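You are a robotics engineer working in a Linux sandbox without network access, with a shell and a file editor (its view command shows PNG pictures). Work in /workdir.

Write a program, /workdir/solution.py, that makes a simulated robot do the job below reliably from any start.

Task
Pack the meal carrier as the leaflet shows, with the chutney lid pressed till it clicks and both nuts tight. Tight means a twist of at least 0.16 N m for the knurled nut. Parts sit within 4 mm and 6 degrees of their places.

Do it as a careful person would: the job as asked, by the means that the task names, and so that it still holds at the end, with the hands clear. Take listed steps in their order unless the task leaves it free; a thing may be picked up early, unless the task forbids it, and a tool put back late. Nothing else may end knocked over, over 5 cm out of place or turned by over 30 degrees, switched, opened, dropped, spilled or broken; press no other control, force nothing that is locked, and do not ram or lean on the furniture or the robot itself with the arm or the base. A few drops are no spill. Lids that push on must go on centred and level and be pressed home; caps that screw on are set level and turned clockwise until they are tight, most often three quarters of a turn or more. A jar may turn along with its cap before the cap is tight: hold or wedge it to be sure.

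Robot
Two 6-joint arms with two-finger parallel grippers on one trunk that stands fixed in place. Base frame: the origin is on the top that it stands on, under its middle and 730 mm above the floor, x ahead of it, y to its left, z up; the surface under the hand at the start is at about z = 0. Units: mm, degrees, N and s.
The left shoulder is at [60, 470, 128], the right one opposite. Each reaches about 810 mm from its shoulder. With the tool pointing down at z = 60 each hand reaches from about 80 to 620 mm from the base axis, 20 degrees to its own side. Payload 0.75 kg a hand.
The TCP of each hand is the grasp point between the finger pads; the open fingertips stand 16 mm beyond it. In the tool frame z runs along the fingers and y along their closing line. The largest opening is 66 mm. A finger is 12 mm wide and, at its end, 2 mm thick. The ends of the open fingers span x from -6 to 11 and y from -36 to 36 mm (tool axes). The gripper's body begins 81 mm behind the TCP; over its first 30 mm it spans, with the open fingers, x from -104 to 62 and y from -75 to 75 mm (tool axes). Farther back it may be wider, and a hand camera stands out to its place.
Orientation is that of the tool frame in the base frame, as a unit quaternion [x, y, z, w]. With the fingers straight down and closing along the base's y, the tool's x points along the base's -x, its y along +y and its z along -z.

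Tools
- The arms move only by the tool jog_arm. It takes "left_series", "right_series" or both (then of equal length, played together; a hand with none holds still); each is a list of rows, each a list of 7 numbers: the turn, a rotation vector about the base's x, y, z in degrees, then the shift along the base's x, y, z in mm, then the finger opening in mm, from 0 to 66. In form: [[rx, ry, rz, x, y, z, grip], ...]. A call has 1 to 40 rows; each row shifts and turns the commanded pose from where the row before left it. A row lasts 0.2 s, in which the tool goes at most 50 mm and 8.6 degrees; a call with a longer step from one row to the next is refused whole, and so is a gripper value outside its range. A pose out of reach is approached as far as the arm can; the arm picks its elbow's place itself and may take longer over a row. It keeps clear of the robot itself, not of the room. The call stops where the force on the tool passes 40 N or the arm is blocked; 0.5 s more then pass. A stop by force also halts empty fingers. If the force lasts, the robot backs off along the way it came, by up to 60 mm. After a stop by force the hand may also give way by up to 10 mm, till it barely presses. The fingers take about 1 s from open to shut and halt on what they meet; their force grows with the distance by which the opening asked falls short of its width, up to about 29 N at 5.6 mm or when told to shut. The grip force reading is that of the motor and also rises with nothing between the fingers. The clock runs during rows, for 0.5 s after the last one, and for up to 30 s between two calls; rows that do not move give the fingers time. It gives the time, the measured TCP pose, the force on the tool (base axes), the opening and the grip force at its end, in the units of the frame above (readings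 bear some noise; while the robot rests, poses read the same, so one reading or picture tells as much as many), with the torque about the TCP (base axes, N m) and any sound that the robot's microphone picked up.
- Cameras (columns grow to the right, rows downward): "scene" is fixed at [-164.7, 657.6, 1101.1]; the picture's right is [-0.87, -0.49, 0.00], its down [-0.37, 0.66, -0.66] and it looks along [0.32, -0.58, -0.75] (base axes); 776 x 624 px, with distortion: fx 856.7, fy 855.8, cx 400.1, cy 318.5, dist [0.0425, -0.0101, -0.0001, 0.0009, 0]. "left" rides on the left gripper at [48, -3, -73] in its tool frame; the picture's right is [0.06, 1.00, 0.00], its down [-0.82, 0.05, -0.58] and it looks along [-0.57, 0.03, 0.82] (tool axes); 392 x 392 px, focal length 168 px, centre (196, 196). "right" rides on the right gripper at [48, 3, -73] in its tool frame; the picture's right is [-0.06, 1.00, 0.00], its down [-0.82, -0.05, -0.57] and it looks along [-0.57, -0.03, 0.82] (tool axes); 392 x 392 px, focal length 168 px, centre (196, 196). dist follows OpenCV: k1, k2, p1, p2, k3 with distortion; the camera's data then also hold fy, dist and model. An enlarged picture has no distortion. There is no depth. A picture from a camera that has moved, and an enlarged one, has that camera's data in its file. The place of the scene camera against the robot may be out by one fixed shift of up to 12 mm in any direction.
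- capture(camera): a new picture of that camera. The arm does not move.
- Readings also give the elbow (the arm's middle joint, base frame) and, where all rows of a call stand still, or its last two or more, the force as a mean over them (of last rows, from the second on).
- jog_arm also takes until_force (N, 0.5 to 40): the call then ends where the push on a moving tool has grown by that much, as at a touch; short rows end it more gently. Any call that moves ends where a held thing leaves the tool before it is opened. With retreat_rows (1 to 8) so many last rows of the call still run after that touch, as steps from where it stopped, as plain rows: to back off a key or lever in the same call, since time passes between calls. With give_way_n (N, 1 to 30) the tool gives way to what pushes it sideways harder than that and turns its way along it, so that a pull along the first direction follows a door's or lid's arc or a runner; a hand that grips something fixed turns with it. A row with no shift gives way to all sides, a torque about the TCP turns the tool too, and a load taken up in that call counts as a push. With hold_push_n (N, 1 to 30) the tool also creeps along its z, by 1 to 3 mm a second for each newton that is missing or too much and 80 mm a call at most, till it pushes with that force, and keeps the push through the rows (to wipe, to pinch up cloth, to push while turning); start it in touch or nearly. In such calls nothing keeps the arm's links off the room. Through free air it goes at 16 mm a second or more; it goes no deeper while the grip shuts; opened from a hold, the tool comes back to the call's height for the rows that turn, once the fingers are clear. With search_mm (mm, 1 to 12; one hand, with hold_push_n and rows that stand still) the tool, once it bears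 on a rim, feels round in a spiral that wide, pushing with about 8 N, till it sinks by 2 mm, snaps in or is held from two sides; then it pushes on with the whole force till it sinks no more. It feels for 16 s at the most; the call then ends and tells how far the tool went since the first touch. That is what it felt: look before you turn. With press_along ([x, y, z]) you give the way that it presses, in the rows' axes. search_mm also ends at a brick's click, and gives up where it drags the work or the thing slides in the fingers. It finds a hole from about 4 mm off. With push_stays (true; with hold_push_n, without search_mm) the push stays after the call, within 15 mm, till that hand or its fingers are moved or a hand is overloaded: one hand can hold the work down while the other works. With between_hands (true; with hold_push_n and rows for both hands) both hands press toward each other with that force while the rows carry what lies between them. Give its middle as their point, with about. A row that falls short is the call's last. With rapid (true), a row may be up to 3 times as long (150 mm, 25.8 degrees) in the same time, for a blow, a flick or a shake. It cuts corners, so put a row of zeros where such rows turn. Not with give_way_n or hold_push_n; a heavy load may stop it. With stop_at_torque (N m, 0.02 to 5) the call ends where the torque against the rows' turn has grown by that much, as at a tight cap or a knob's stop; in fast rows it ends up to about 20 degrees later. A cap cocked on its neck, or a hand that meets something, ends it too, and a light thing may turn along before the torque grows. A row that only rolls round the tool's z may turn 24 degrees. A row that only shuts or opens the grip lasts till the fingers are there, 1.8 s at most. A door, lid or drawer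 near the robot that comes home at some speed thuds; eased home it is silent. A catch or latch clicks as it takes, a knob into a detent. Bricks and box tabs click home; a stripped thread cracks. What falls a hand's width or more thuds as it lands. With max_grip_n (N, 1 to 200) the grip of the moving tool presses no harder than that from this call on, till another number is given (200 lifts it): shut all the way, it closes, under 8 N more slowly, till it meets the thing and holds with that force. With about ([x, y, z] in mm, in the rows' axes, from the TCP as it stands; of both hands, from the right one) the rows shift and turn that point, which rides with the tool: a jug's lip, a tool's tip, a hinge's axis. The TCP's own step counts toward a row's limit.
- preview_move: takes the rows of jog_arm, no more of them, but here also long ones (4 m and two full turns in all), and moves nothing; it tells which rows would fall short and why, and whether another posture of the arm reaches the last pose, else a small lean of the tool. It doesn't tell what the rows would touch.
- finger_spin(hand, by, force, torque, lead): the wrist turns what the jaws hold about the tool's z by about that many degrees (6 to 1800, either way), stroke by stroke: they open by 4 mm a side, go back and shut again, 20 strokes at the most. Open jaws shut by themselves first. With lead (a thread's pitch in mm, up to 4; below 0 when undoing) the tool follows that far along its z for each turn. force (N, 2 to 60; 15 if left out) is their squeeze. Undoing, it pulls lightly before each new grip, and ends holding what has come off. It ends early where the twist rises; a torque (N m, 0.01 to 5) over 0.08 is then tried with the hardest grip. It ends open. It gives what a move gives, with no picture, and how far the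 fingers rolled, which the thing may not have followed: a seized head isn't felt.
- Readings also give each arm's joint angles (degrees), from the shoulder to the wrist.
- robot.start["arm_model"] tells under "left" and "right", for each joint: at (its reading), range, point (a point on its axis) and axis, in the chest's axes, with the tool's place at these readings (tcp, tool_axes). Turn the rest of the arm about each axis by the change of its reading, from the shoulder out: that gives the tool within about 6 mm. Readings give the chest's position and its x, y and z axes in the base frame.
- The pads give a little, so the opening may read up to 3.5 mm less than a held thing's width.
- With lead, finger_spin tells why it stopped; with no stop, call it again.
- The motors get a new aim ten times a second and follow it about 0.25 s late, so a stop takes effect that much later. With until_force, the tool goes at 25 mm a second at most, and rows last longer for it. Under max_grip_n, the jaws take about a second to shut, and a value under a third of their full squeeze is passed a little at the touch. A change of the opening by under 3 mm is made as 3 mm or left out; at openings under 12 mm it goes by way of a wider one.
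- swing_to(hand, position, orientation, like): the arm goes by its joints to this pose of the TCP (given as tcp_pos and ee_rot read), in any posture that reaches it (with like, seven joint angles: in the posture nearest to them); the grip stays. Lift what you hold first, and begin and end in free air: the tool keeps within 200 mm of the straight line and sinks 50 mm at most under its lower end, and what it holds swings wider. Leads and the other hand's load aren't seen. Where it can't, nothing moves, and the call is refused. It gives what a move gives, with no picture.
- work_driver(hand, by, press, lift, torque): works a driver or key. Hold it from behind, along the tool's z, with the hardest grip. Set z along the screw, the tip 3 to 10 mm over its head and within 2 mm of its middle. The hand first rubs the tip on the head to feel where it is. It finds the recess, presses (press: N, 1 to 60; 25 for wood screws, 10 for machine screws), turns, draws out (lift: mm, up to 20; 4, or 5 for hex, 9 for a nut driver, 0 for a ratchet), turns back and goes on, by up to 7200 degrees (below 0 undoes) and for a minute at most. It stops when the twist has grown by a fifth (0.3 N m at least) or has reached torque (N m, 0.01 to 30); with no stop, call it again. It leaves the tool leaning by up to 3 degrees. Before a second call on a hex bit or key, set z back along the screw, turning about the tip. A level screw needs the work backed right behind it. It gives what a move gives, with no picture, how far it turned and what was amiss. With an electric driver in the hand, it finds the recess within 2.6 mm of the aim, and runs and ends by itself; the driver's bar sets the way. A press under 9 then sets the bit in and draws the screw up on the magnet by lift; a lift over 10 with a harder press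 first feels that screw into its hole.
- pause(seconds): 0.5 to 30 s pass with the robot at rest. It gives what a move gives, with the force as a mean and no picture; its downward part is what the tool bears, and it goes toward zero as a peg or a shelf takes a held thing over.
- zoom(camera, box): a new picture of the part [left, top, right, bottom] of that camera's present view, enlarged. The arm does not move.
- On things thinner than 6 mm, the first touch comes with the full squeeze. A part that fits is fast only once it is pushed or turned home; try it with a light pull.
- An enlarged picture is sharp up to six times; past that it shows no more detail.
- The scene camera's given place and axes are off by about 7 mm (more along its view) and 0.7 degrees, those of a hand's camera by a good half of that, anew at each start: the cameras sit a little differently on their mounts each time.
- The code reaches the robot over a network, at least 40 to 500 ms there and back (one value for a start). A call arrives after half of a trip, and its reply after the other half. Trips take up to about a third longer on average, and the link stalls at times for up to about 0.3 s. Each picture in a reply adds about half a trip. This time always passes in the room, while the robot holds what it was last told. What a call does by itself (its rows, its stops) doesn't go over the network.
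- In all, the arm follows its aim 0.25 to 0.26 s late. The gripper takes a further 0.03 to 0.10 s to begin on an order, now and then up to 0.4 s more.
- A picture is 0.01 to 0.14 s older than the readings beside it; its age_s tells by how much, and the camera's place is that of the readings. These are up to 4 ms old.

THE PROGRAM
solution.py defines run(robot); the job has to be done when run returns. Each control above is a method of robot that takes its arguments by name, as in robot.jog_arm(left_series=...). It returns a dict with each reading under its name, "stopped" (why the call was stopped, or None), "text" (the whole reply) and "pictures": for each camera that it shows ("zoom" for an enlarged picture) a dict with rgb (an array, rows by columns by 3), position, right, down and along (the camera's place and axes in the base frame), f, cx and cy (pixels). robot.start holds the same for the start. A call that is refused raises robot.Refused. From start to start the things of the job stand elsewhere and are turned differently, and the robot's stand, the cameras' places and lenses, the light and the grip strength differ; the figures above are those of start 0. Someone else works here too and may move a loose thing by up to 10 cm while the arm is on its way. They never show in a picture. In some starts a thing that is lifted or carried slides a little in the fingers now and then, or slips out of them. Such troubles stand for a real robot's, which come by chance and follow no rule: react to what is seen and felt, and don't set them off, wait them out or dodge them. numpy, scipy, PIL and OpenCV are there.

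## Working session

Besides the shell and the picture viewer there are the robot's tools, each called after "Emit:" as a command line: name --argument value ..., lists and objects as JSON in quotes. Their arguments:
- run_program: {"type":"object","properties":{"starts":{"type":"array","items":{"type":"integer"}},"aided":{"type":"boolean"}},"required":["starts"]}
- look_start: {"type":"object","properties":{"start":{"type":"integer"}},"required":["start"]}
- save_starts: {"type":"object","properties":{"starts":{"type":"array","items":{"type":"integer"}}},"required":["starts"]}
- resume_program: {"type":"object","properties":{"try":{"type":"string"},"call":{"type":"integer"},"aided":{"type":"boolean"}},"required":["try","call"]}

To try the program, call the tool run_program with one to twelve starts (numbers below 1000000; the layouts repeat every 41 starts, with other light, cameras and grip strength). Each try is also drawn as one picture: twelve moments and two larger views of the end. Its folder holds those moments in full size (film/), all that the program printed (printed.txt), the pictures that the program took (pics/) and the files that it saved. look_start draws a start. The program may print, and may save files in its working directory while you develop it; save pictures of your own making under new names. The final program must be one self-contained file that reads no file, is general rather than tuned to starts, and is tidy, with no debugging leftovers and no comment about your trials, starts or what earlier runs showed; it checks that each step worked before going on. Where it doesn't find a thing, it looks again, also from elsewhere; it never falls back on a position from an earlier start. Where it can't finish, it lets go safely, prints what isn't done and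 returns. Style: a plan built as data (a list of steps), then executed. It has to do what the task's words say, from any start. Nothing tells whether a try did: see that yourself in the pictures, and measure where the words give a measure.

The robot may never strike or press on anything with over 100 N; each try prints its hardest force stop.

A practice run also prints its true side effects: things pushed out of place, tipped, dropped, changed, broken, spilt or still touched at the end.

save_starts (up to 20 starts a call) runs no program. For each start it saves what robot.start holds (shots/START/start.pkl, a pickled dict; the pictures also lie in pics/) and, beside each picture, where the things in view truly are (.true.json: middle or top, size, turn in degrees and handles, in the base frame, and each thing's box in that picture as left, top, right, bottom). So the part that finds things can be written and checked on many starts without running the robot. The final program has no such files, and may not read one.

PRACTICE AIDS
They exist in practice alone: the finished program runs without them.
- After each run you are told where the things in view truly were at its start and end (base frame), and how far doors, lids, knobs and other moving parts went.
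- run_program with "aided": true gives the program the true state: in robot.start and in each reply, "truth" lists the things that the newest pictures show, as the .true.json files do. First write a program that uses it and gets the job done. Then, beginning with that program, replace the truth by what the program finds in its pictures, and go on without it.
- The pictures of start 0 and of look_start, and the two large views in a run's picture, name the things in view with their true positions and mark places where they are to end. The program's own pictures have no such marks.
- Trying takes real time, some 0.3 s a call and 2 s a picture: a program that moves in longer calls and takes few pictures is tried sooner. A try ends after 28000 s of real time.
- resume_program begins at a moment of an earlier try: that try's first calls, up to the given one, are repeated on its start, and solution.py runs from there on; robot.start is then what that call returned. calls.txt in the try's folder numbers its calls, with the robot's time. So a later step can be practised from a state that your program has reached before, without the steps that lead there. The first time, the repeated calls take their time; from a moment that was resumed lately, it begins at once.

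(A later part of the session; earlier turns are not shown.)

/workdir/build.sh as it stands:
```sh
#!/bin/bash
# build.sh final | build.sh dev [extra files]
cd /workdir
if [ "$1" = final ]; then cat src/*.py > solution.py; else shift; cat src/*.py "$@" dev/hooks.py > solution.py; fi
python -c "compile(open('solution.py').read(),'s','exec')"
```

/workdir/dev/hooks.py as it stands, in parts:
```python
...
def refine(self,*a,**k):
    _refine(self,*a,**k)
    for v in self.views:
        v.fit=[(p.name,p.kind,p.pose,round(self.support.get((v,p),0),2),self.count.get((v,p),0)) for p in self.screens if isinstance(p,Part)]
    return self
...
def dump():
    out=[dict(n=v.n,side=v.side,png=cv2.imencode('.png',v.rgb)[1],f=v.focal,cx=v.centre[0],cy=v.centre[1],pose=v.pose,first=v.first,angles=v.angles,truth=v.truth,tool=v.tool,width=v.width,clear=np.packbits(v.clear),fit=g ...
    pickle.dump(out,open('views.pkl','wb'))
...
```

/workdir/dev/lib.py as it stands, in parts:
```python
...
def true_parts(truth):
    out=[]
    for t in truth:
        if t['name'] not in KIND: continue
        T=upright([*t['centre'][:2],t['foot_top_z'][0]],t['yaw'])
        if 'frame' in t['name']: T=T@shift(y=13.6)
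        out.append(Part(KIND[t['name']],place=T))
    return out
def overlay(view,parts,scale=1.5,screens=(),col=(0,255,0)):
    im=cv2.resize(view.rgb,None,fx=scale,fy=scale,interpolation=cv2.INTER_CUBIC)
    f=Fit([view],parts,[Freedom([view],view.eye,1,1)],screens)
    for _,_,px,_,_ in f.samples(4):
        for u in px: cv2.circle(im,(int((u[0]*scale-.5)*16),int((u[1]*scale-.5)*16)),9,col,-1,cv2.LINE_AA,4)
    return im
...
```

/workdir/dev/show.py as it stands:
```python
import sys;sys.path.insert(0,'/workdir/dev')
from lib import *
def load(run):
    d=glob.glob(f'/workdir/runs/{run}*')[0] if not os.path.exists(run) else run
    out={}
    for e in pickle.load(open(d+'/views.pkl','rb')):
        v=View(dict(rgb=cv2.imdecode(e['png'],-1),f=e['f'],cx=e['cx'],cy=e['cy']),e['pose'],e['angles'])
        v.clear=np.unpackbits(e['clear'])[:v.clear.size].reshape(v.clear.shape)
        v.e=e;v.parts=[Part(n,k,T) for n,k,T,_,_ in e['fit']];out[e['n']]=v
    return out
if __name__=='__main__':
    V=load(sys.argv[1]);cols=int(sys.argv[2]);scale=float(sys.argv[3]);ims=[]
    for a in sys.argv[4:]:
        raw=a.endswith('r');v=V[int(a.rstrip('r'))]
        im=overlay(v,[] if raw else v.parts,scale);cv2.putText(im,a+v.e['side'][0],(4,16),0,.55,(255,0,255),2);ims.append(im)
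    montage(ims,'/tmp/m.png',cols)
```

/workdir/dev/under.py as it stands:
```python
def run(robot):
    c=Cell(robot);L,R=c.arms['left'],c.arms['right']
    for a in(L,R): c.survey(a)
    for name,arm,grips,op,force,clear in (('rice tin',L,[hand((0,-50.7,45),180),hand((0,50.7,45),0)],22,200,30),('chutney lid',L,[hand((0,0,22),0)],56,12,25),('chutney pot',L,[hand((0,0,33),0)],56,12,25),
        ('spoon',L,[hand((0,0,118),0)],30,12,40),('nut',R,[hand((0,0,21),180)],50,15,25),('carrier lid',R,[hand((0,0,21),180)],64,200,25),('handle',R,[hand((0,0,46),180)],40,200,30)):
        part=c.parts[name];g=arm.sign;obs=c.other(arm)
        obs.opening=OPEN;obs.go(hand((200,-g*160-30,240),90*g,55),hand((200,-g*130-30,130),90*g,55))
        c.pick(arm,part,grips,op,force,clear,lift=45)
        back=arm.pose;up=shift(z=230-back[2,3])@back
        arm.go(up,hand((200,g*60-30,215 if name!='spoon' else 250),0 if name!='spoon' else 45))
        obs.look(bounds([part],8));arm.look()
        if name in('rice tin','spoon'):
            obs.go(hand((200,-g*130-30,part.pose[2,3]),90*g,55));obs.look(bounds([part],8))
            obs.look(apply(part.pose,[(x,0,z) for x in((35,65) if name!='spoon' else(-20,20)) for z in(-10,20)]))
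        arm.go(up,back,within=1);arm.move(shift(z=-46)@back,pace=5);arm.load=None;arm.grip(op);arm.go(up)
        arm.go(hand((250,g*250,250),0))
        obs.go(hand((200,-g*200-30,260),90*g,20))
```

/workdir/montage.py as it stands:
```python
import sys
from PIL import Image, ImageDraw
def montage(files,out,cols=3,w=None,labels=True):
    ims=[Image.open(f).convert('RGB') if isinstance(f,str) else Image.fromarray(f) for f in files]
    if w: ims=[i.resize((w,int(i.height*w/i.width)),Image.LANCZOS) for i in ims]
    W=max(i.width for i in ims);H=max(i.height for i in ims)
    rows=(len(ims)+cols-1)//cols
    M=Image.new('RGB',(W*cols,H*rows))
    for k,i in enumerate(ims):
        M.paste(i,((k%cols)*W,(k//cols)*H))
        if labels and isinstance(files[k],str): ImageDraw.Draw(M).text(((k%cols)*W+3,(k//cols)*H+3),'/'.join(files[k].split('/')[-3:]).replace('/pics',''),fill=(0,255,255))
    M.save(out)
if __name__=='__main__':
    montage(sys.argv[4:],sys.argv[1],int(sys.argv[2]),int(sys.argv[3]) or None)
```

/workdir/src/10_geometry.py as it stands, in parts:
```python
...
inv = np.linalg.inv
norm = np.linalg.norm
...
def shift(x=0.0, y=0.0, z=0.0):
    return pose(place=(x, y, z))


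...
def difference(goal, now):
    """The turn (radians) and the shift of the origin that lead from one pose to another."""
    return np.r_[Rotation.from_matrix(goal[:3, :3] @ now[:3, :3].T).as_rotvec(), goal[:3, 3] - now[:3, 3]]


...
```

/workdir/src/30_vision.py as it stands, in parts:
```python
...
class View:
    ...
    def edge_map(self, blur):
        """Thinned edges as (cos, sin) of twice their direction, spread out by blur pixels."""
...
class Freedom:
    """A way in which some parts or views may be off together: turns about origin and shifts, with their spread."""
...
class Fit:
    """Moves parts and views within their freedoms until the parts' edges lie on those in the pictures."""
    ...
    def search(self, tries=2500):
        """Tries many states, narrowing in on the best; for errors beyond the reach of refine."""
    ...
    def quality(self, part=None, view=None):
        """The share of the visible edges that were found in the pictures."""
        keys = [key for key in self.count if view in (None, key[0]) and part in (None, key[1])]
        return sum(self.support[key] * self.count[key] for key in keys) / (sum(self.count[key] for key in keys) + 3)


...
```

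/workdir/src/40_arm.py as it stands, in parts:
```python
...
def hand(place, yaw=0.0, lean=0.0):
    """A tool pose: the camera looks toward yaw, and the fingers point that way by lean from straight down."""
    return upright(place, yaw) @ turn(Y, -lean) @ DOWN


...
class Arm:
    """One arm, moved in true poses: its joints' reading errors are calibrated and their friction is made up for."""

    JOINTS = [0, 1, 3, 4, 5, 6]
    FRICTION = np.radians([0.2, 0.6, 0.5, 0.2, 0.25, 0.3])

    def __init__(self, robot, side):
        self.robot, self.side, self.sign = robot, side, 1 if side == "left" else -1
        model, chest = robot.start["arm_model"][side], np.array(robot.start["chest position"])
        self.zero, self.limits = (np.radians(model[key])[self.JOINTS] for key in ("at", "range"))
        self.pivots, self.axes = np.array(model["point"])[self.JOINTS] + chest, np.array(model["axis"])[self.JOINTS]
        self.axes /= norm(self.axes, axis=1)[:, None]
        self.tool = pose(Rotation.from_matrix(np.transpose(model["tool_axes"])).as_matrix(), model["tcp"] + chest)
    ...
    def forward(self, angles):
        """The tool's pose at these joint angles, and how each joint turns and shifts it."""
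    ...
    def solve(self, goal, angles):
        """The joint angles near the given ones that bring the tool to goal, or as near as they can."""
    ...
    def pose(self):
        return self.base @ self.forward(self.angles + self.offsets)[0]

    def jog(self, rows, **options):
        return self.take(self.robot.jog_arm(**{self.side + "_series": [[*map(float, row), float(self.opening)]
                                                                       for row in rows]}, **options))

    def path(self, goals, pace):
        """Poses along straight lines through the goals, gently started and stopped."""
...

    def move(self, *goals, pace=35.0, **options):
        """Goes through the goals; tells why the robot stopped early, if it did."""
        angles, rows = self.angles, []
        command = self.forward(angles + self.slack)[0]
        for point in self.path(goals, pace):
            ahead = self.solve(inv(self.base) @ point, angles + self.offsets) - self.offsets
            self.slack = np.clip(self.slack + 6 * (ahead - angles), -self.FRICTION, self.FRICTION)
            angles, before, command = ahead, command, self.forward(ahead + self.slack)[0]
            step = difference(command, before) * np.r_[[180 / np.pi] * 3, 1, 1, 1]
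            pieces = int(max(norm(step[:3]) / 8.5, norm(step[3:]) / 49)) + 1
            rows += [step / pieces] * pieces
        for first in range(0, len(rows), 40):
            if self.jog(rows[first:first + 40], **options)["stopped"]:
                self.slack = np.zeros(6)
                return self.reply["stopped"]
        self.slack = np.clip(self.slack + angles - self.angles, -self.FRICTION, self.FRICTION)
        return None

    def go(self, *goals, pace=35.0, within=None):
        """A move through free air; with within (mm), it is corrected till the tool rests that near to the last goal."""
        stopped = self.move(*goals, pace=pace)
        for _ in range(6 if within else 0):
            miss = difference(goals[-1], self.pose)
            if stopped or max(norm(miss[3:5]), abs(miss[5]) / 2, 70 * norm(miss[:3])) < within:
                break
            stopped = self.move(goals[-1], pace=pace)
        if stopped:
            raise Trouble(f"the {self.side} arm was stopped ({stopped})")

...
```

View /tmp/m.png

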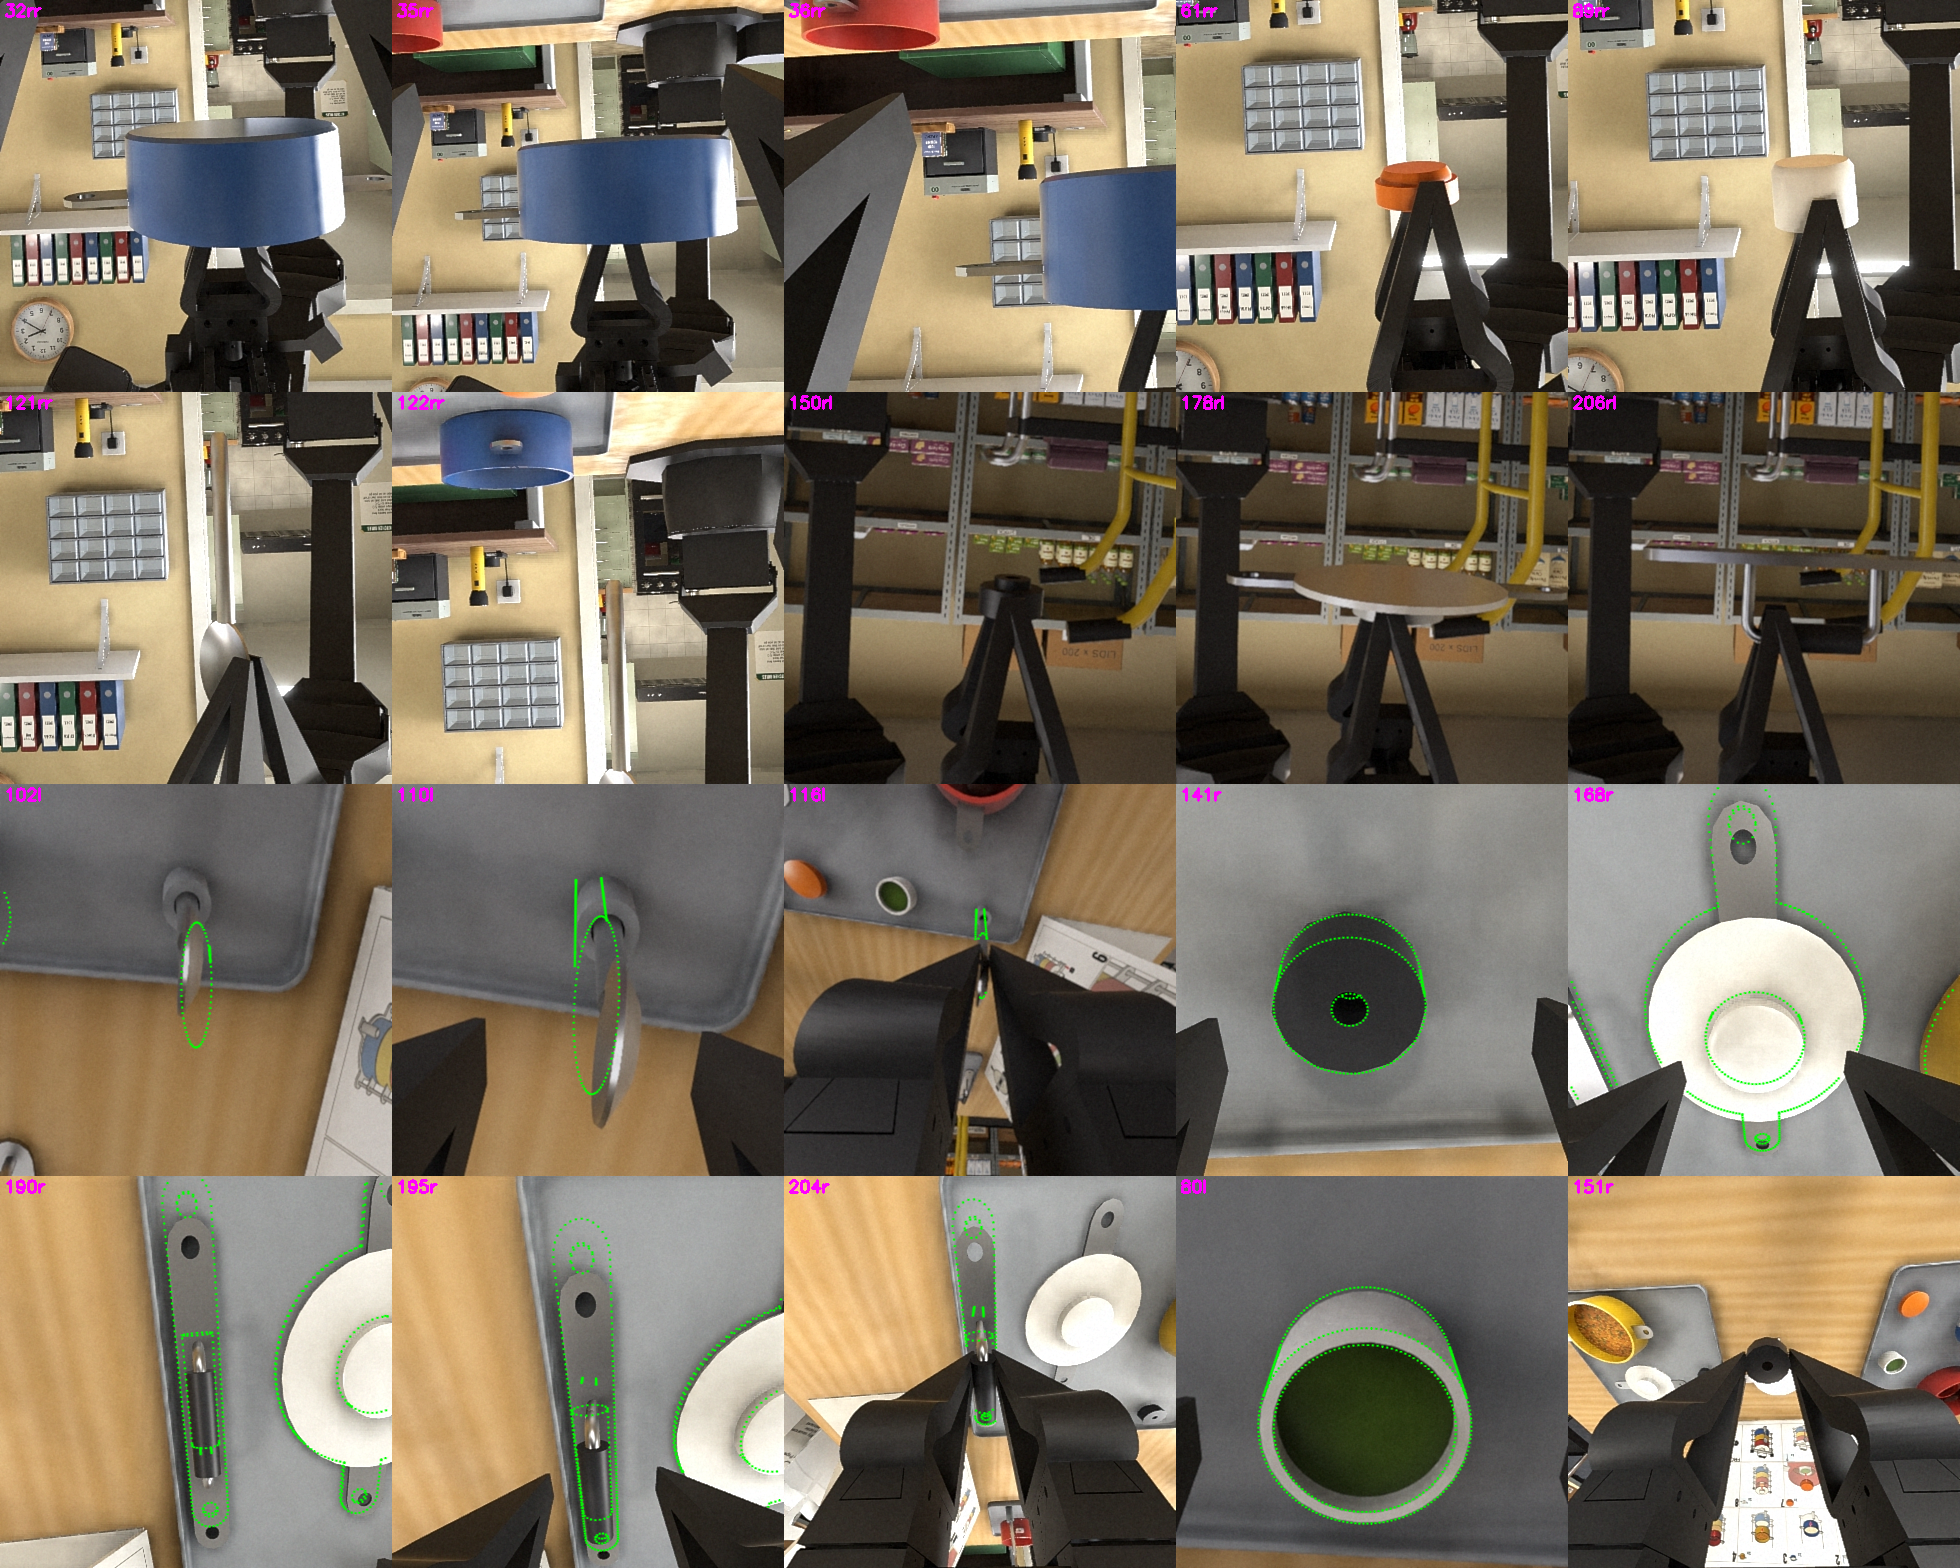

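```bash
cd /workdir; grep -E "survey|resid" runs/009_start3/log.txt; python - <<'E'
import sys;sys.path.insert(0,'dev')
from show import *
V=load('009');ims=[]
for n,kind in((168,'carrier lid'),(190,'handle'),(135,'nut'),(141,'nut'),(162,'carrier lid')):
    v=V[n];v.pose=v.e['first']
    p=[t for t in true_parts(v.e['truth']) if t.kind==kind];p=min(p,key=lambda t:norm(t.pose[:3,3]-v.eye));T=p.pose
    f=Fit([v],[p],[Freedom([p],T[:3,3],(0.3,0.3,2),4)]).search(5000).refine((3,2,1.5,1,1,1))
    print(n,kind,f.quality(),difference(p.pose,T)[3:],v.grain,v.e['tool'][:3,3])
    if n in(168,190):
        m=v.edge_map(0);ims+=[overlay(v,[p],1.5),cv2.resize((np.dstack([norm(m,axis=2)]*3)*255).astype(np.uint8),None,fx=1.5,fy=1.5)]
montage(ims,'/tmp/m.png',2)
E
```

```text
survey left [0.72] [ 0.  -0.2 -0.2  1.6 -2.4 -0.2]
survey left [0.73, 0.76] [-0.  -0.5 -0.2  1.9 -2.1 -2.8]
survey left [0.72, 0.76, 0.7] [-0.  -0.3 -0.4  1.7 -2.  -2.2]
survey left [0.72, 0.75, 0.71, 0.75] [-0.  -0.  -0.5  1.9 -2.1 -1.8]
  resid rot [-0.4 -0.7 -0.1] mm [-4.1  1.8 -1. ]
  resid rot [0.5 0.4 0.2] mm [ 0.7 -0.1  0.6]
  resid rot [ 0.2 -0.1 -0.1] mm [-0.3 -0.8 -0.3]
  resid rot [-0.1  0.   0.3] mm [ 1.1 -0.4  0.5]
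survey right [0.9] [-0.  -0.3 -0.3  4.6  1.4  0.2]
survey right [0.9, 0.92] [-0.   0.  -0.5  4.5  1.  -0.9]
survey right [0.9, 0.92, 0.92] [-0.   0.  -0.5  4.6  0.9 -1. ]
survey right [0.9, 0.92, 0.91, 0.93] [ 0.   0.2 -0.5  4.3  1.  -0.8]
  resid rot [-0.1  0.2 -0.1] mm [ 0.9 -0.2  1.3]
  resid rot [ 0.2 -0.3  0.1] mm [-1.3  0.4 -0.2]
  resid rot [ 0.2  0.1 -0. ] mm [0.4 0.4 0.8]
  resid rot [-0.1  0.1  0.1] mm [-0.1 -0.7 -1.2]
168 carrier lid 0.9214436990577121 [-3.6  12.43  0.12] 1.0 [ 367.37 -360.12   50.41]
190 handle 0.6531787954057966 [-7.34  1.77  0.68] 1.0351815223693848 [ 462.23 -346.53  227.39]
135 nut 0.9083136089709627 [-11.91  11.16  -0.58] 1.0229984521865845 [ 239.58 -220.88  232.2 ]
141 nut 0.6905607063815279 [-8.08 11.27 -0.17] 1.0300452709197998 [ 236.45 -223.29   50.22]
162 carrier lid 0.9272712507805267 [-6.66 14.34  1.03] 1.0 [ 367.19 -358.47  232.51]
```

View /tmp/m.png

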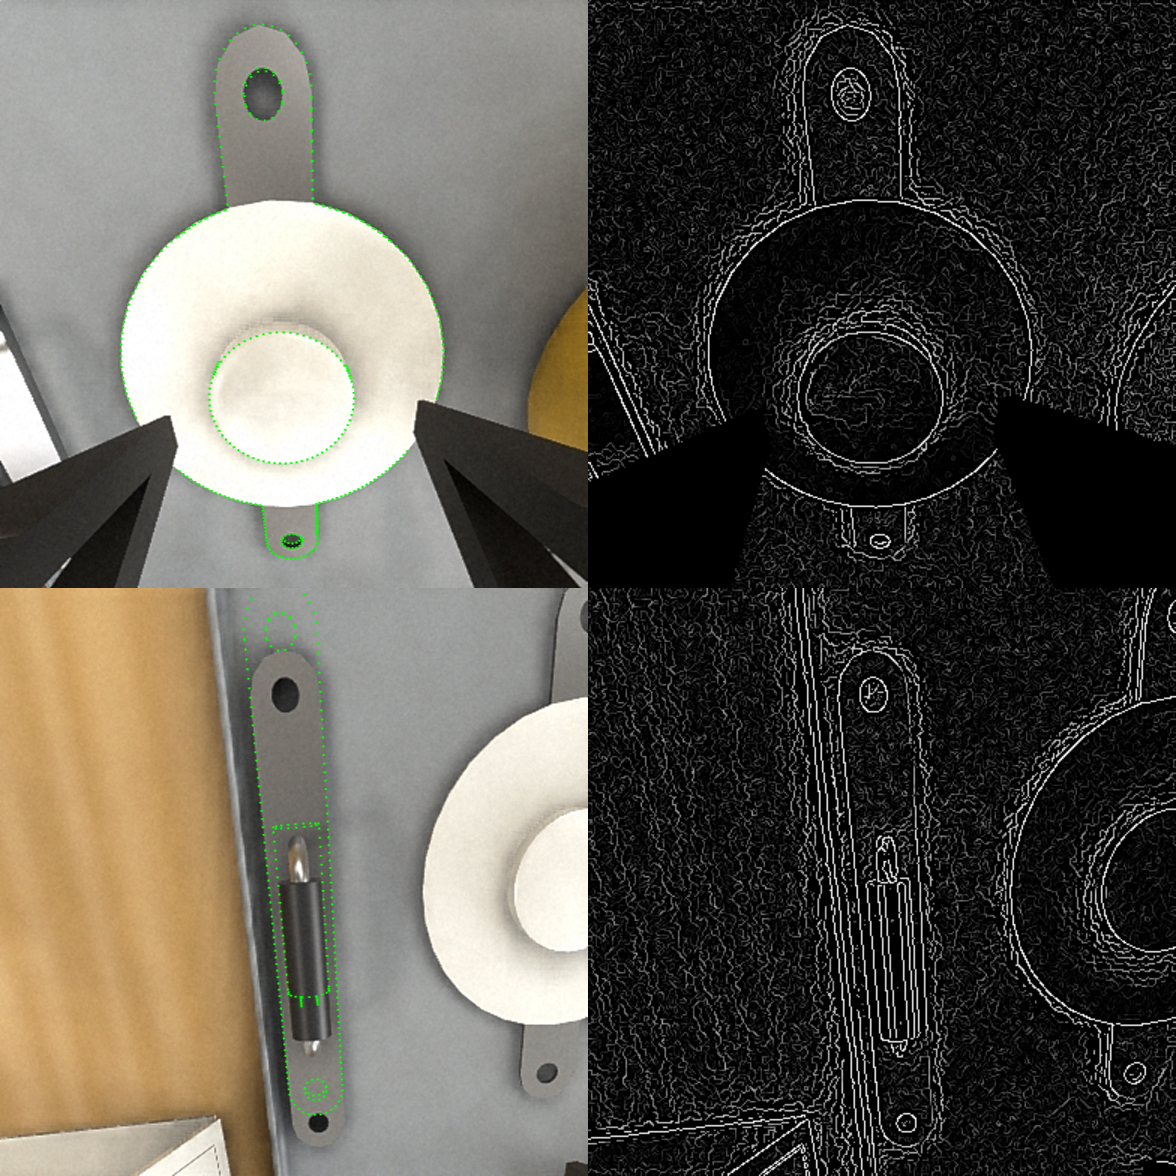

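```bash
cd /workdir; python - <<'E'
s=open('src/40_arm.py').read()
a=s.index("    def move(self");b=s.index("    def go(self")
s=s[:a]+'''    def move(self, *goals, pace=35.0, relax=True, **options):
        """Goes through the goals, with each joint's command leading by its friction; tells why it stopped early."""
        start, angles, slack, commands = self.angles, self.angles, self.slack, [self.angles + self.slack]
        for point in self.path(goals, pace):
            ahead = self.solve(inv(self.base) @ point, angles + self.offsets) - self.offsets
            angles, slack = ahead, np.clip(slack + self.GAIN * (ahead - angles), -self.FRICTION, self.FRICTION)
            commands.append(angles + slack)
        if relax:
            commands += [commands[-1]] * self.WAIT + [angles]
        rows, poses = [], [self.forward(command)[0] for command in commands]
        for before, after in zip(poses, poses[1:]):
            step = difference(after, before) * np.r_[[180 / np.pi] * 3, 1, 1, 1]
            pieces = int(max(norm(step[:3]) / 8.5, norm(step[3:]) / 49)) + 1
            rows += [step / pieces] * pieces
        for first in range(0, len(rows), 40):
            if self.jog(rows[first:first + 40], **options)["stopped"]:
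                self.slack = np.zeros(6)
                return self.reply["stopped"]
        slid = abs(self.angles - start) > 0.3 * self.FRICTION
        if relax: self.slack = np.where(slid, 0, np.clip(angles - self.angles, -self.FRICTION, self.FRICTION))
        else: self.slack = np.clip(slack + angles - self.angles, -self.FRICTION, self.FRICTION)
        return None

'''+s[b:]
s=s.replace("FRICTION = np.radians([0.2, 0.6, 0.5, 0.2, 0.25, 0.3])","FRICTION = np.radians([0.21, 0.75, 0.45, 0.22, 0.33, 0.33])\n    GAIN, WAIT = 4, 1")
open('src/40_arm.py','w').write(s)
E
cat > dev/fric2.py <<'E'
def run(robot):
    out=[];rng=np.random.default_rng(1)
    A={k:Arm(robot,k) for k in('left','right')};A['left'].go(hand((250,250,260)))
    for side in('right','left'):
        a=A[side];g=a.sign;home=hand((225,-40+g*50,190));a.go(home)
        for relax,gain,wait in((False,6,0),(True,4,1),(True,10,1),(True,4,0)):
            a.GAIN,a.WAIT=gain,wait
            for k in range(6):
                goal=shift(*rng.uniform(-6,6,3))@home
                for i in range(4):
                    q=a.angles;a.move(goal,pace=10,relax=relax);out.append((side,(relax,gain,wait),'it%d'%i,difference(goal,a.pose),a.solve(goal,q)-q,a.angles-q))
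                if k%2: continue
                p=a.pose
                for i,z in enumerate((-15,-50,-90,-125)):
                    q=a.angles;a.move(shift(z=z)@p,pace=10,relax=relax);out.append((side,(relax,gain,wait),'dn%d'%i,difference(shift(z=z)@p,a.pose),a.solve(shift(z=z)@p,q)-q,a.angles-q))
                a.move(home,relax=relax)
        a.go(hand((225,g*250,260)))
    pickle.dump(out,open('fric.pkl','wb'))
E
./build.sh dev dev/fric2.py
```

```text
(no output)
```

Emit:
run_program --starts '[5,6]'

```text
start 5: the program ran to its end; ended at 459 s after 317 calls; force stops 0; side effects: none; picture: runs/010_start5/film.png
truly, at the start (base frame, mm): meal carrier frame middle [344.0, -87.0, 84.0], turned -90.0 degrees; rice meal tin middle [246.0, 243.0, 25.0], turned -90.0 degrees; lentil meal tin middle [236.0, -365.0, 25.0], turned -91.0 degrees; date meal tin middle [396.0, 242.0, 25.0], turned -90.0 degrees; chutney pot middle [316.0, 107.0, 17.0], turned -90.0 degrees; meal carrier lid middle [370.0, -368.0, 12.0], turned -91.0 degrees; carrying handle middle [464.0, -354.0, 28.0], turned -91.0 degrees; carrier spoon middle [421.0, 102.0, 67.0], turned -90.0 degrees; chutney lid middle [216.0, 108.0, 12.0], turned -90.0 degrees; knurled nut middle [242.0, -231.0, 12.0], turned -91.0 degrees; knurled nut middle [342.0, -232.0, 12.0], turned -91.0 degrees; carrier parts tray middle [331.0, -332.0, 6.0], turned -91.0 degrees; meal tin tray middle [321.0, 207.0, 17.0], turned -90.0 degrees; meal carrier leaflet middle [608.0, -67.0, 133.0], turned -91.0 degrees
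truly, at the end (base frame, mm): meal carrier frame middle [344.0, -87.0, 84.0], turned -90.0 degrees; rice meal tin middle [246.0, 243.0, 25.0], turned -90.0 degrees; lentil meal tin middle [236.0, -365.0, 25.0], turned -91.0 degrees; date meal tin middle [396.0, 242.0, 25.0], turned -90.0 degrees; chutney pot middle [316.0, 107.0, 17.0], turned -90.0 degrees; meal carrier lid middle [370.0, -368.0, 12.0], turned -91.0 degrees; carrying handle middle [464.0, -354.0, 28.0], turned -91.0 degrees; carrier spoon middle [421.0, 102.0, 67.0], turned -90.0 degrees; chutney lid middle [216.0, 108.0, 12.0], turned -90.0 degrees; knurled nut middle [242.0, -231.0, 12.0], turned -91.0 degrees; knurled nut middle [342.0, -232.0, 12.0], turned -91.0 degrees; meal tin tray middle [321.0, 207.0, 17.0], turned -90.0 degrees; carrier parts tray middle [331.0, -332.0, 6.0], turned -91.0 degrees
calls 317 pics 0 cpu 2

start 6: the program ran to its end; ended at 513 s after 317 calls; force stops 0; side effects: none; picture: runs/010_start6/film.png
truly, at the start (base frame, mm): meal carrier frame middle [360.0, -66.0, 84.0], turned -91.0 degrees; rice meal tin middle [243.0, 245.0, 25.0], turned -84.0 degrees; lentil meal tin middle [244.0, -370.0, 25.0], turned -88.0 degrees; date meal tin middle [392.0, 261.0, 25.0], turned -84.0 degrees; chutney pot middle [327.0, 118.0, 17.0], turned -84.0 degrees; meal carrier lid middle [378.0, -366.0, 12.0], turned -88.0 degrees; carrying handle middle [471.0, -349.0, 28.0], turned -88.0 degrees; carrier spoon middle [432.0, 124.0, 67.0], turned -84.0 degrees; chutney lid middle [227.0, 107.0, 12.0], turned -84.0 degrees; knurled nut middle [244.0, -235.0, 12.0], turned -88.0 degrees; knurled nut middle [344.0, -232.0, 12.0], turned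 -88.0 degrees; carrier parts tray middle [337.0, -332.0, 6.0], turned -88.0 degrees; meal tin tray middle [321.0, 218.0, 17.0], turned -84.0 degrees; meal carrier leaflet middle [631.0, -45.0, 133.0], turned -89.0 degrees
truly, at the end (base frame, mm): meal carrier frame middle [360.0, -66.0, 84.0], turned -91.0 degrees; rice meal tin middle [243.0, 245.0, 25.0], turned -84.0 degrees; lentil meal tin middle [244.0, -370.0, 25.0], turned -88.0 degrees; date meal tin middle [392.0, 261.0, 25.0], turned -84.0 degrees; chutney pot middle [327.0, 118.0, 17.0], turned -84.0 degrees; meal carrier lid middle [378.0, -366.0, 12.0], turned -88.0 degrees; carrying handle middle [471.0, -349.0, 28.0], turned -88.0 degrees; carrier spoon middle [432.0, 124.0, 67.0], turned -84.0 degrees; chutney lid middle [227.0, 107.0, 12.0], turned -84.0 degrees; knurled nut middle [244.0, -235.0, 12.0], turned -88.0 degrees; knurled nut middle [344.0, -232.0, 12.0], turned -88.0 degrees; meal tin tray middle [321.0, 218.0, 17.0], turned -84.0 degrees; carrier parts tray middle [337.0, -332.0, 6.0], turned -88.0 degrees
calls 317 pics 0 cpu 3
```

```bash
cd /workdir; cat > dev/fric_an.py <<'E'
import sys;sys.path.insert(0,'dev')
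from lib import *
L=[e for f in glob.glob(f'runs/{sys.argv[1]}_start*/fric.pkl') for e in pickle.load(open(f,'rb'))]
for cfg in sorted({e[1] for e in L}):
    print(cfg)
    for tag in sorted({e[2] for e in L}):
        D=np.array([e[3] for e in L if e[1]==cfg and e[2]==tag]);Q=np.degrees([e[4]-e[5] for e in L if e[1]==cfg and e[2]==tag])
        if len(D): print('  ',tag,'rms mm',np.sqrt((D[:,3:]**2).mean(0)),'deg',np.degrees(np.sqrt((D[:,:3]**2).mean(0))),'lat<.7: %.2f'%np.mean(norm(D[:,3:5],axis=1)<.7),'joint',np.sqrt((Q**2).mean(0)))
for j in range(6):
    E=[e for e in L if e[1][0] and e[2][:2]=='it'];w=np.degrees([e[4][j] for e in E]);g=np.degrees([e[5][j] for e in E])
    print(j,[(b,round(float(np.mean((g*np.sign(w))[m]-abs(w[m]))),2),round(float(np.std((g*np.sign(w))[m]-abs(w[m]))),2),int(m.sum())) for a,b in zip([0,.04,.08,.15,.3,.6],[.04,.08,.15,.3,.6,5]) for m in[(abs(w)>=a)&(abs(w)<b)] if m.sum()>2])
E
python dev/fric_an.py 010
```

```text
(False, 6, 0)
   dn0 rms mm [0.54 0.5  1.19] deg [0.2  0.17 0.21] lat<.7: 0.58 joint [0.11 0.15 0.36 0.16 0.39 0.24]
   dn1 rms mm [0.79 1.16 1.58] deg [0.24 0.18 0.15] lat<.7: 0.25 joint [0.09 0.29 0.64 0.14 0.53 0.14]
   dn2 rms mm [0.9  1.78 2.2 ] deg [0.25 0.13 0.21] lat<.7: 0.00 joint [0.09 0.29 0.7  0.11 0.43 0.21]
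   dn3 rms mm [1.26 2.71 3.57] deg [0.34 0.29 0.23] lat<.7: 0.00 joint [0.15 0.17 0.85 0.23 0.49 0.32]
   it0 rms mm [0.97 0.92 1.89] deg [0.32 0.2  0.23] lat<.7: 0.21 joint [0.16 0.38 0.41 0.16 0.33 0.29]
   it1 rms mm [0.81 0.88 0.8 ] deg [0.19 0.16 0.23] lat<.7: 0.29 joint [0.1  0.2  0.28 0.15 0.19 0.27]
   it2 rms mm [0.72 1.02 1.25] deg [0.27 0.17 0.26] lat<.7: 0.46 joint [0.12 0.19 0.23 0.2  0.28 0.28]
   it3 rms mm [0.62 0.67 0.77] deg [0.2  0.21 0.19] lat<.7: 0.50 joint [0.11 0.14 0.19 0.17 0.27 0.2 ]
(True, 4, 0)
   dn0 rms mm [0.41 0.54 1.89] deg [0.29 0.15 0.06] lat<.7: 0.67 joint [0.03 0.21 0.25 0.12 0.19 0.07]
   dn1 rms mm [0.94 1.42 1.88] deg [0.27 0.19 0.12] lat<.7: 0.17 joint [0.05 0.49 0.42 0.21 0.16 0.17]
   dn2 rms mm [0.51 1.16 2.23] deg [0.26 0.16 0.19] lat<.7: 0.25 joint [0.06 0.4  0.28 0.16 0.2  0.23]
   dn3 rms mm [0.76 0.96 0.53] deg [0.14 0.12 0.21] lat<.7: 0.42 joint [0.09 0.22 0.31 0.14 0.19 0.24]
   it0 rms mm [1.03 1.01 1.92] deg [0.3  0.18 0.22] lat<.7: 0.21 joint [0.12 0.34 0.45 0.17 0.35 0.25]
   it1 rms mm [0.81 1.19 2.06] deg [0.25 0.14 0.17] lat<.7: 0.42 joint [0.13 0.25 0.27 0.12 0.19 0.15]
   it2 rms mm [0.51 0.78 1.77] deg [0.28 0.13 0.2 ] lat<.7: 0.50 joint [0.07 0.23 0.23 0.13 0.19 0.23]
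   it3 rms mm [0.41 0.68 1.81] deg [0.25 0.18 0.18] lat<.7: 0.67 joint [0.08 0.21 0.18 0.12 0.22 0.19]
(True, 4, 1)
   dn0 rms mm [0.66 1.02 1.77] deg [0.22 0.14 0.07] lat<.7: 0.58 joint [0.09 0.16 0.4  0.13 0.32 0.11]
   dn1 rms mm [0.59 1.56 1.53] deg [0.14 0.14 0.11] lat<.7: 0.00 joint [0.08 0.36 0.4  0.14 0.18 0.14]
   dn2 rms mm [1.21 1.29 2.16] deg [0.33 0.14 0.23] lat<.7: 0.17 joint [0.13 0.46 0.42 0.2  0.26 0.25]
   dn3 rms mm [0.96 1.3  0.75] deg [0.17 0.16 0.32] lat<.7: 0.08 joint [0.15 0.2  0.26 0.18 0.17 0.35]
   it0 rms mm [1.24 0.92 1.69] deg [0.21 0.2  0.2 ] lat<.7: 0.04 joint [0.18 0.18 0.26 0.17 0.32 0.25]
   it1 rms mm [1.1  0.83 1.27] deg [0.23 0.16 0.25] lat<.7: 0.29 joint [0.15 0.15 0.25 0.14 0.34 0.28]
   it2 rms mm [0.91 0.77 1.51] deg [0.22 0.19 0.2 ] lat<.7: 0.12 joint [0.11 0.11 0.25 0.15 0.33 0.24]
   it3 rms mm [1.   0.95 1.32] deg [0.23 0.19 0.24] lat<.7: 0.29 joint [0.14 0.1  0.24 0.18 0.28 0.3 ]
(True, 10, 1)
   dn0 rms mm [0.53 1.06 0.99] deg [0.23 0.13 0.1 ] lat<.7: 0.42 joint [0.06 0.11 0.24 0.08 0.24 0.12]
   dn1 rms mm [0.85 1.76 1.11] deg [0.26 0.14 0.09] lat<.7: 0.17 joint [0.08 0.27 0.52 0.08 0.16 0.13]
   dn2 rms mm [0.91 1.31 2.47] deg [0.24 0.2  0.18] lat<.7: 0.08 joint [0.09 0.42 0.35 0.17 0.2  0.21]
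   dn3 rms mm [1.08 1.18 0.88] deg [0.21 0.17 0.26] lat<.7: 0.00 joint [0.11 0.26 0.31 0.16 0.28 0.22]
   it0 rms mm [1.27 1.23 1.94] deg [0.34 0.23 0.28] lat<.7: 0.33 joint [0.14 0.26 0.27 0.2  0.34 0.25]
   it1 rms mm [1.27 1.09 1.38] deg [0.27 0.25 0.27] lat<.7: 0.12 joint [0.15 0.17 0.29 0.25 0.32 0.22]
   it2 rms mm [1.01 1.08 1.35] deg [0.29 0.21 0.26] lat<.7: 0.21 joint [0.12 0.11 0.26 0.22 0.33 0.25]
   it3 rms mm [0.74 1.02 0.92] deg [0.25 0.13 0.24] lat<.7: 0.21 joint [0.1  0.1  0.22 0.13 0.28 0.25]
0 [(0.04, 0.02, 0.07, 55), (0.08, 0.05, 0.11, 48), (0.15, 0.04, 0.1, 66), (0.3, 0.1, 0.12, 66), (0.6, 0.1, 0.12, 26), (5, 0.07, 0.14, 27)]
1 [(0.04, -0.01, 0.06, 48), (0.08, -0.02, 0.05, 32), (0.15, -0.05, 0.09, 50), (0.3, -0.08, 0.18, 70), (0.6, -0.23, 0.21, 44), (5, -0.14, 0.25, 44)]
2 [(0.04, 0.03, 0.14, 37), (0.08, 0.07, 0.18, 22), (0.15, 0.06, 0.22, 41), (0.3, 0.04, 0.23, 75), (0.6, 0.07, 0.34, 58), (5, 0.1, 0.33, 55)]
3 [(0.04, 0.02, 0.1, 60), (0.08, 0.06, 0.15, 47), (0.15, 0.03, 0.15, 63), (0.3, 0.14, 0.12, 90), (0.6, 0.22, 0.13, 28)]
4 [(0.04, 0.01, 0.23, 28), (0.08, 0.05, 0.12, 26), (0.15, 0.07, 0.2, 52), (0.3, 0.18, 0.19, 59), (0.6, 0.21, 0.28, 72), (5, 0.28, 0.28, 51)]
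5 [(0.04, 0.04, 0.11, 34), (0.08, 0.09, 0.14, 34), (0.15, 0.12, 0.17, 50), (0.3, 0.13, 0.24, 72), (0.6, 0.21, 0.19, 69), (5, 0.15, 0.22, 29)]
```

```bash
cd /workdir; python - <<'E'
s=open('src/40_arm.py').read()
s=s.replace("if relax: self.slack = np.where(slid, 0, np.clip(angles - self.angles, -self.FRICTION, self.FRICTION))","if relax: self.slack = np.clip(np.where(slid, self.KEEP, 1) * (angles - self.angles), -self.FRICTION, self.FRICTION)")
s=s.replace("GAIN, WAIT = 4, 1","GAIN, WAIT, KEEP = 4, 0, 0.5")
open('src/40_arm.py','w').write(s)
s=open('dev/fric2.py').read()
s=s.replace("for relax,gain,wait in((False,6,0),(True,4,1),(True,10,1),(True,4,0)):","for relax,gain,wait in((1,4,0),(1,4,.5),(2,4,.5),(2,2,.5),(2,8,.8)):")
s=s.replace("a.GAIN,a.WAIT=gain,wait","a.GAIN,a.KEEP=gain,wait;a.FRICTION=np.radians([0.21, 0.75, 0.45, 0.22, 0.33, 0.33] if relax==1 else [0.17,0.85,0.42,0.15,0.25,0.25])")
s=s.replace("if k%2: continue","").replace("(-15,-50,-90,-125)","(-6,-40,-80)")
open('dev/fric2.py','w').write(s)
E
./build.sh dev dev/fric2.py
```

```text
(no output)
```

Emit:
run_program --starts '[7,8]' --aided true

```text
start 7: the program ran to its end; ended at 715 s after 485 calls; force stops 0; side effects: none; picture: runs/011_start7/film.png
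truly, at the start (base frame, mm): meal carrier frame middle [356.0, -71.0, 84.0], turned -99.0 degrees; rice meal tin middle [229.0, 242.0, 25.0], turned -81.0 degrees; lentil meal tin middle [240.0, -373.0, 25.0], turned -90.0 degrees; date meal tin middle [378.0, 266.0, 25.0], turned -81.0 degrees; chutney pot middle [319.0, 120.0, 17.0], turned -81.0 degrees; meal carrier lid middle [374.0, -374.0, 12.0], turned -90.0 degrees; carrying handle middle [468.0, -359.0, 28.0], turned -90.0 degrees; carrier spoon middle [424.0, 131.0, 67.0], turned -81.0 degrees; chutney lid middle [221.0, 104.0, 12.0], turned -81.0 degrees; knurled nut middle [245.0, -238.0, 12.0], turned -90.0 degrees; knurled nut middle [345.0, -238.0, 12.0], turned -90.0 degrees; carrier parts tray middle [334.0, -338.0, 6.0], turned -90.0 degrees; meal tin tray middle [309.0, 219.0, 17.0], turned -81.0 degrees; meal carrier leaflet middle [618.0, -81.0, 133.0], turned -88.0 degrees
truly, at the end (base frame, mm): meal carrier frame middle [356.0, -71.0, 84.0], turned -99.0 degrees; rice meal tin middle [229.0, 242.0, 25.0], turned -81.0 degrees; lentil meal tin middle [240.0, -373.0, 25.0], turned -90.0 degrees; date meal tin middle [378.0, 266.0, 25.0], turned -81.0 degrees; chutney pot middle [319.0, 120.0, 17.0], turned -81.0 degrees; meal carrier lid middle [374.0, -374.0, 12.0], turned -90.0 degrees; carrying handle middle [468.0, -359.0, 28.0], turned -90.0 degrees; carrier spoon middle [424.0, 131.0, 67.0], turned -81.0 degrees; chutney lid middle [221.0, 104.0, 12.0], turned -81.0 degrees; knurled nut middle [245.0, -238.0, 12.0], turned -90.0 degrees; knurled nut middle [345.0, -238.0, 12.0], turned -90.0 degrees; meal tin tray middle [309.0, 219.0, 17.0], turned -81.0 degrees; carrier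 parts tray middle [334.0, -338.0, 6.0], turned -90.0 degrees
calls 485 pics 0 cpu 3

start 8: the program ran to its end; ended at 646 s after 485 calls; force stops 0; side effects: none; picture: runs/011_start8/film.png
truly, at the start (base frame, mm): meal carrier frame middle [348.0, -49.0, 84.0], turned -94.0 degrees; rice meal tin middle [250.0, 243.0, 25.0], turned -90.0 degrees; lentil meal tin middle [244.0, -374.0, 25.0], turned -91.0 degrees; date meal tin middle [400.0, 242.0, 25.0], turned -90.0 degrees; chutney pot middle [319.0, 108.0, 17.0], turned -90.0 degrees; meal carrier lid middle [378.0, -376.0, 12.0], turned -91.0 degrees; carrying handle middle [472.0, -362.0, 28.0], turned -91.0 degrees; carrier spoon middle [424.0, 102.0, 67.0], turned -90.0 degrees; chutney lid middle [219.0, 108.0, 12.0], turned -90.0 degrees; knurled nut middle [250.0, -239.0, 12.0], turned -91.0 degrees; knurled nut middle [350.0, -241.0, 12.0], turned -91.0 degrees; meal tin tray middle [324.0, 208.0, 17.0], turned -90.0 degrees; carrier parts tray middle [339.0, -340.0, 6.0], turned -91.0 degrees; meal carrier leaflet middle [626.0, -84.0, 133.0], turned -91.0 degrees
truly, at the end (base frame, mm): meal carrier frame middle [348.0, -49.0, 84.0], turned -94.0 degrees; rice meal tin middle [250.0, 243.0, 25.0], turned -90.0 degrees; lentil meal tin middle [244.0, -374.0, 25.0], turned -91.0 degrees; date meal tin middle [400.0, 242.0, 25.0], turned -90.0 degrees; chutney pot middle [319.0, 108.0, 17.0], turned -90.0 degrees; meal carrier lid middle [378.0, -376.0, 12.0], turned -91.0 degrees; carrying handle middle [472.0, -362.0, 28.0], turned -91.0 degrees; carrier spoon middle [424.0, 102.0, 67.0], turned -90.0 degrees; chutney lid middle [219.0, 108.0, 12.0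], turned -90.0 degrees; knurled nut middle [250.0, -239.0, 12.0], turned -91.0 degrees; knurled nut middle [350.0, -241.0, 12.0], turned -91.0 degrees; meal tin tray middle [324.0, 208.0, 17.0], turned -90.0 degrees; carrier parts tray middle [339.0, -340.0, 6.0], turned -91.0 degrees
calls 485 pics 0 cpu 3
```

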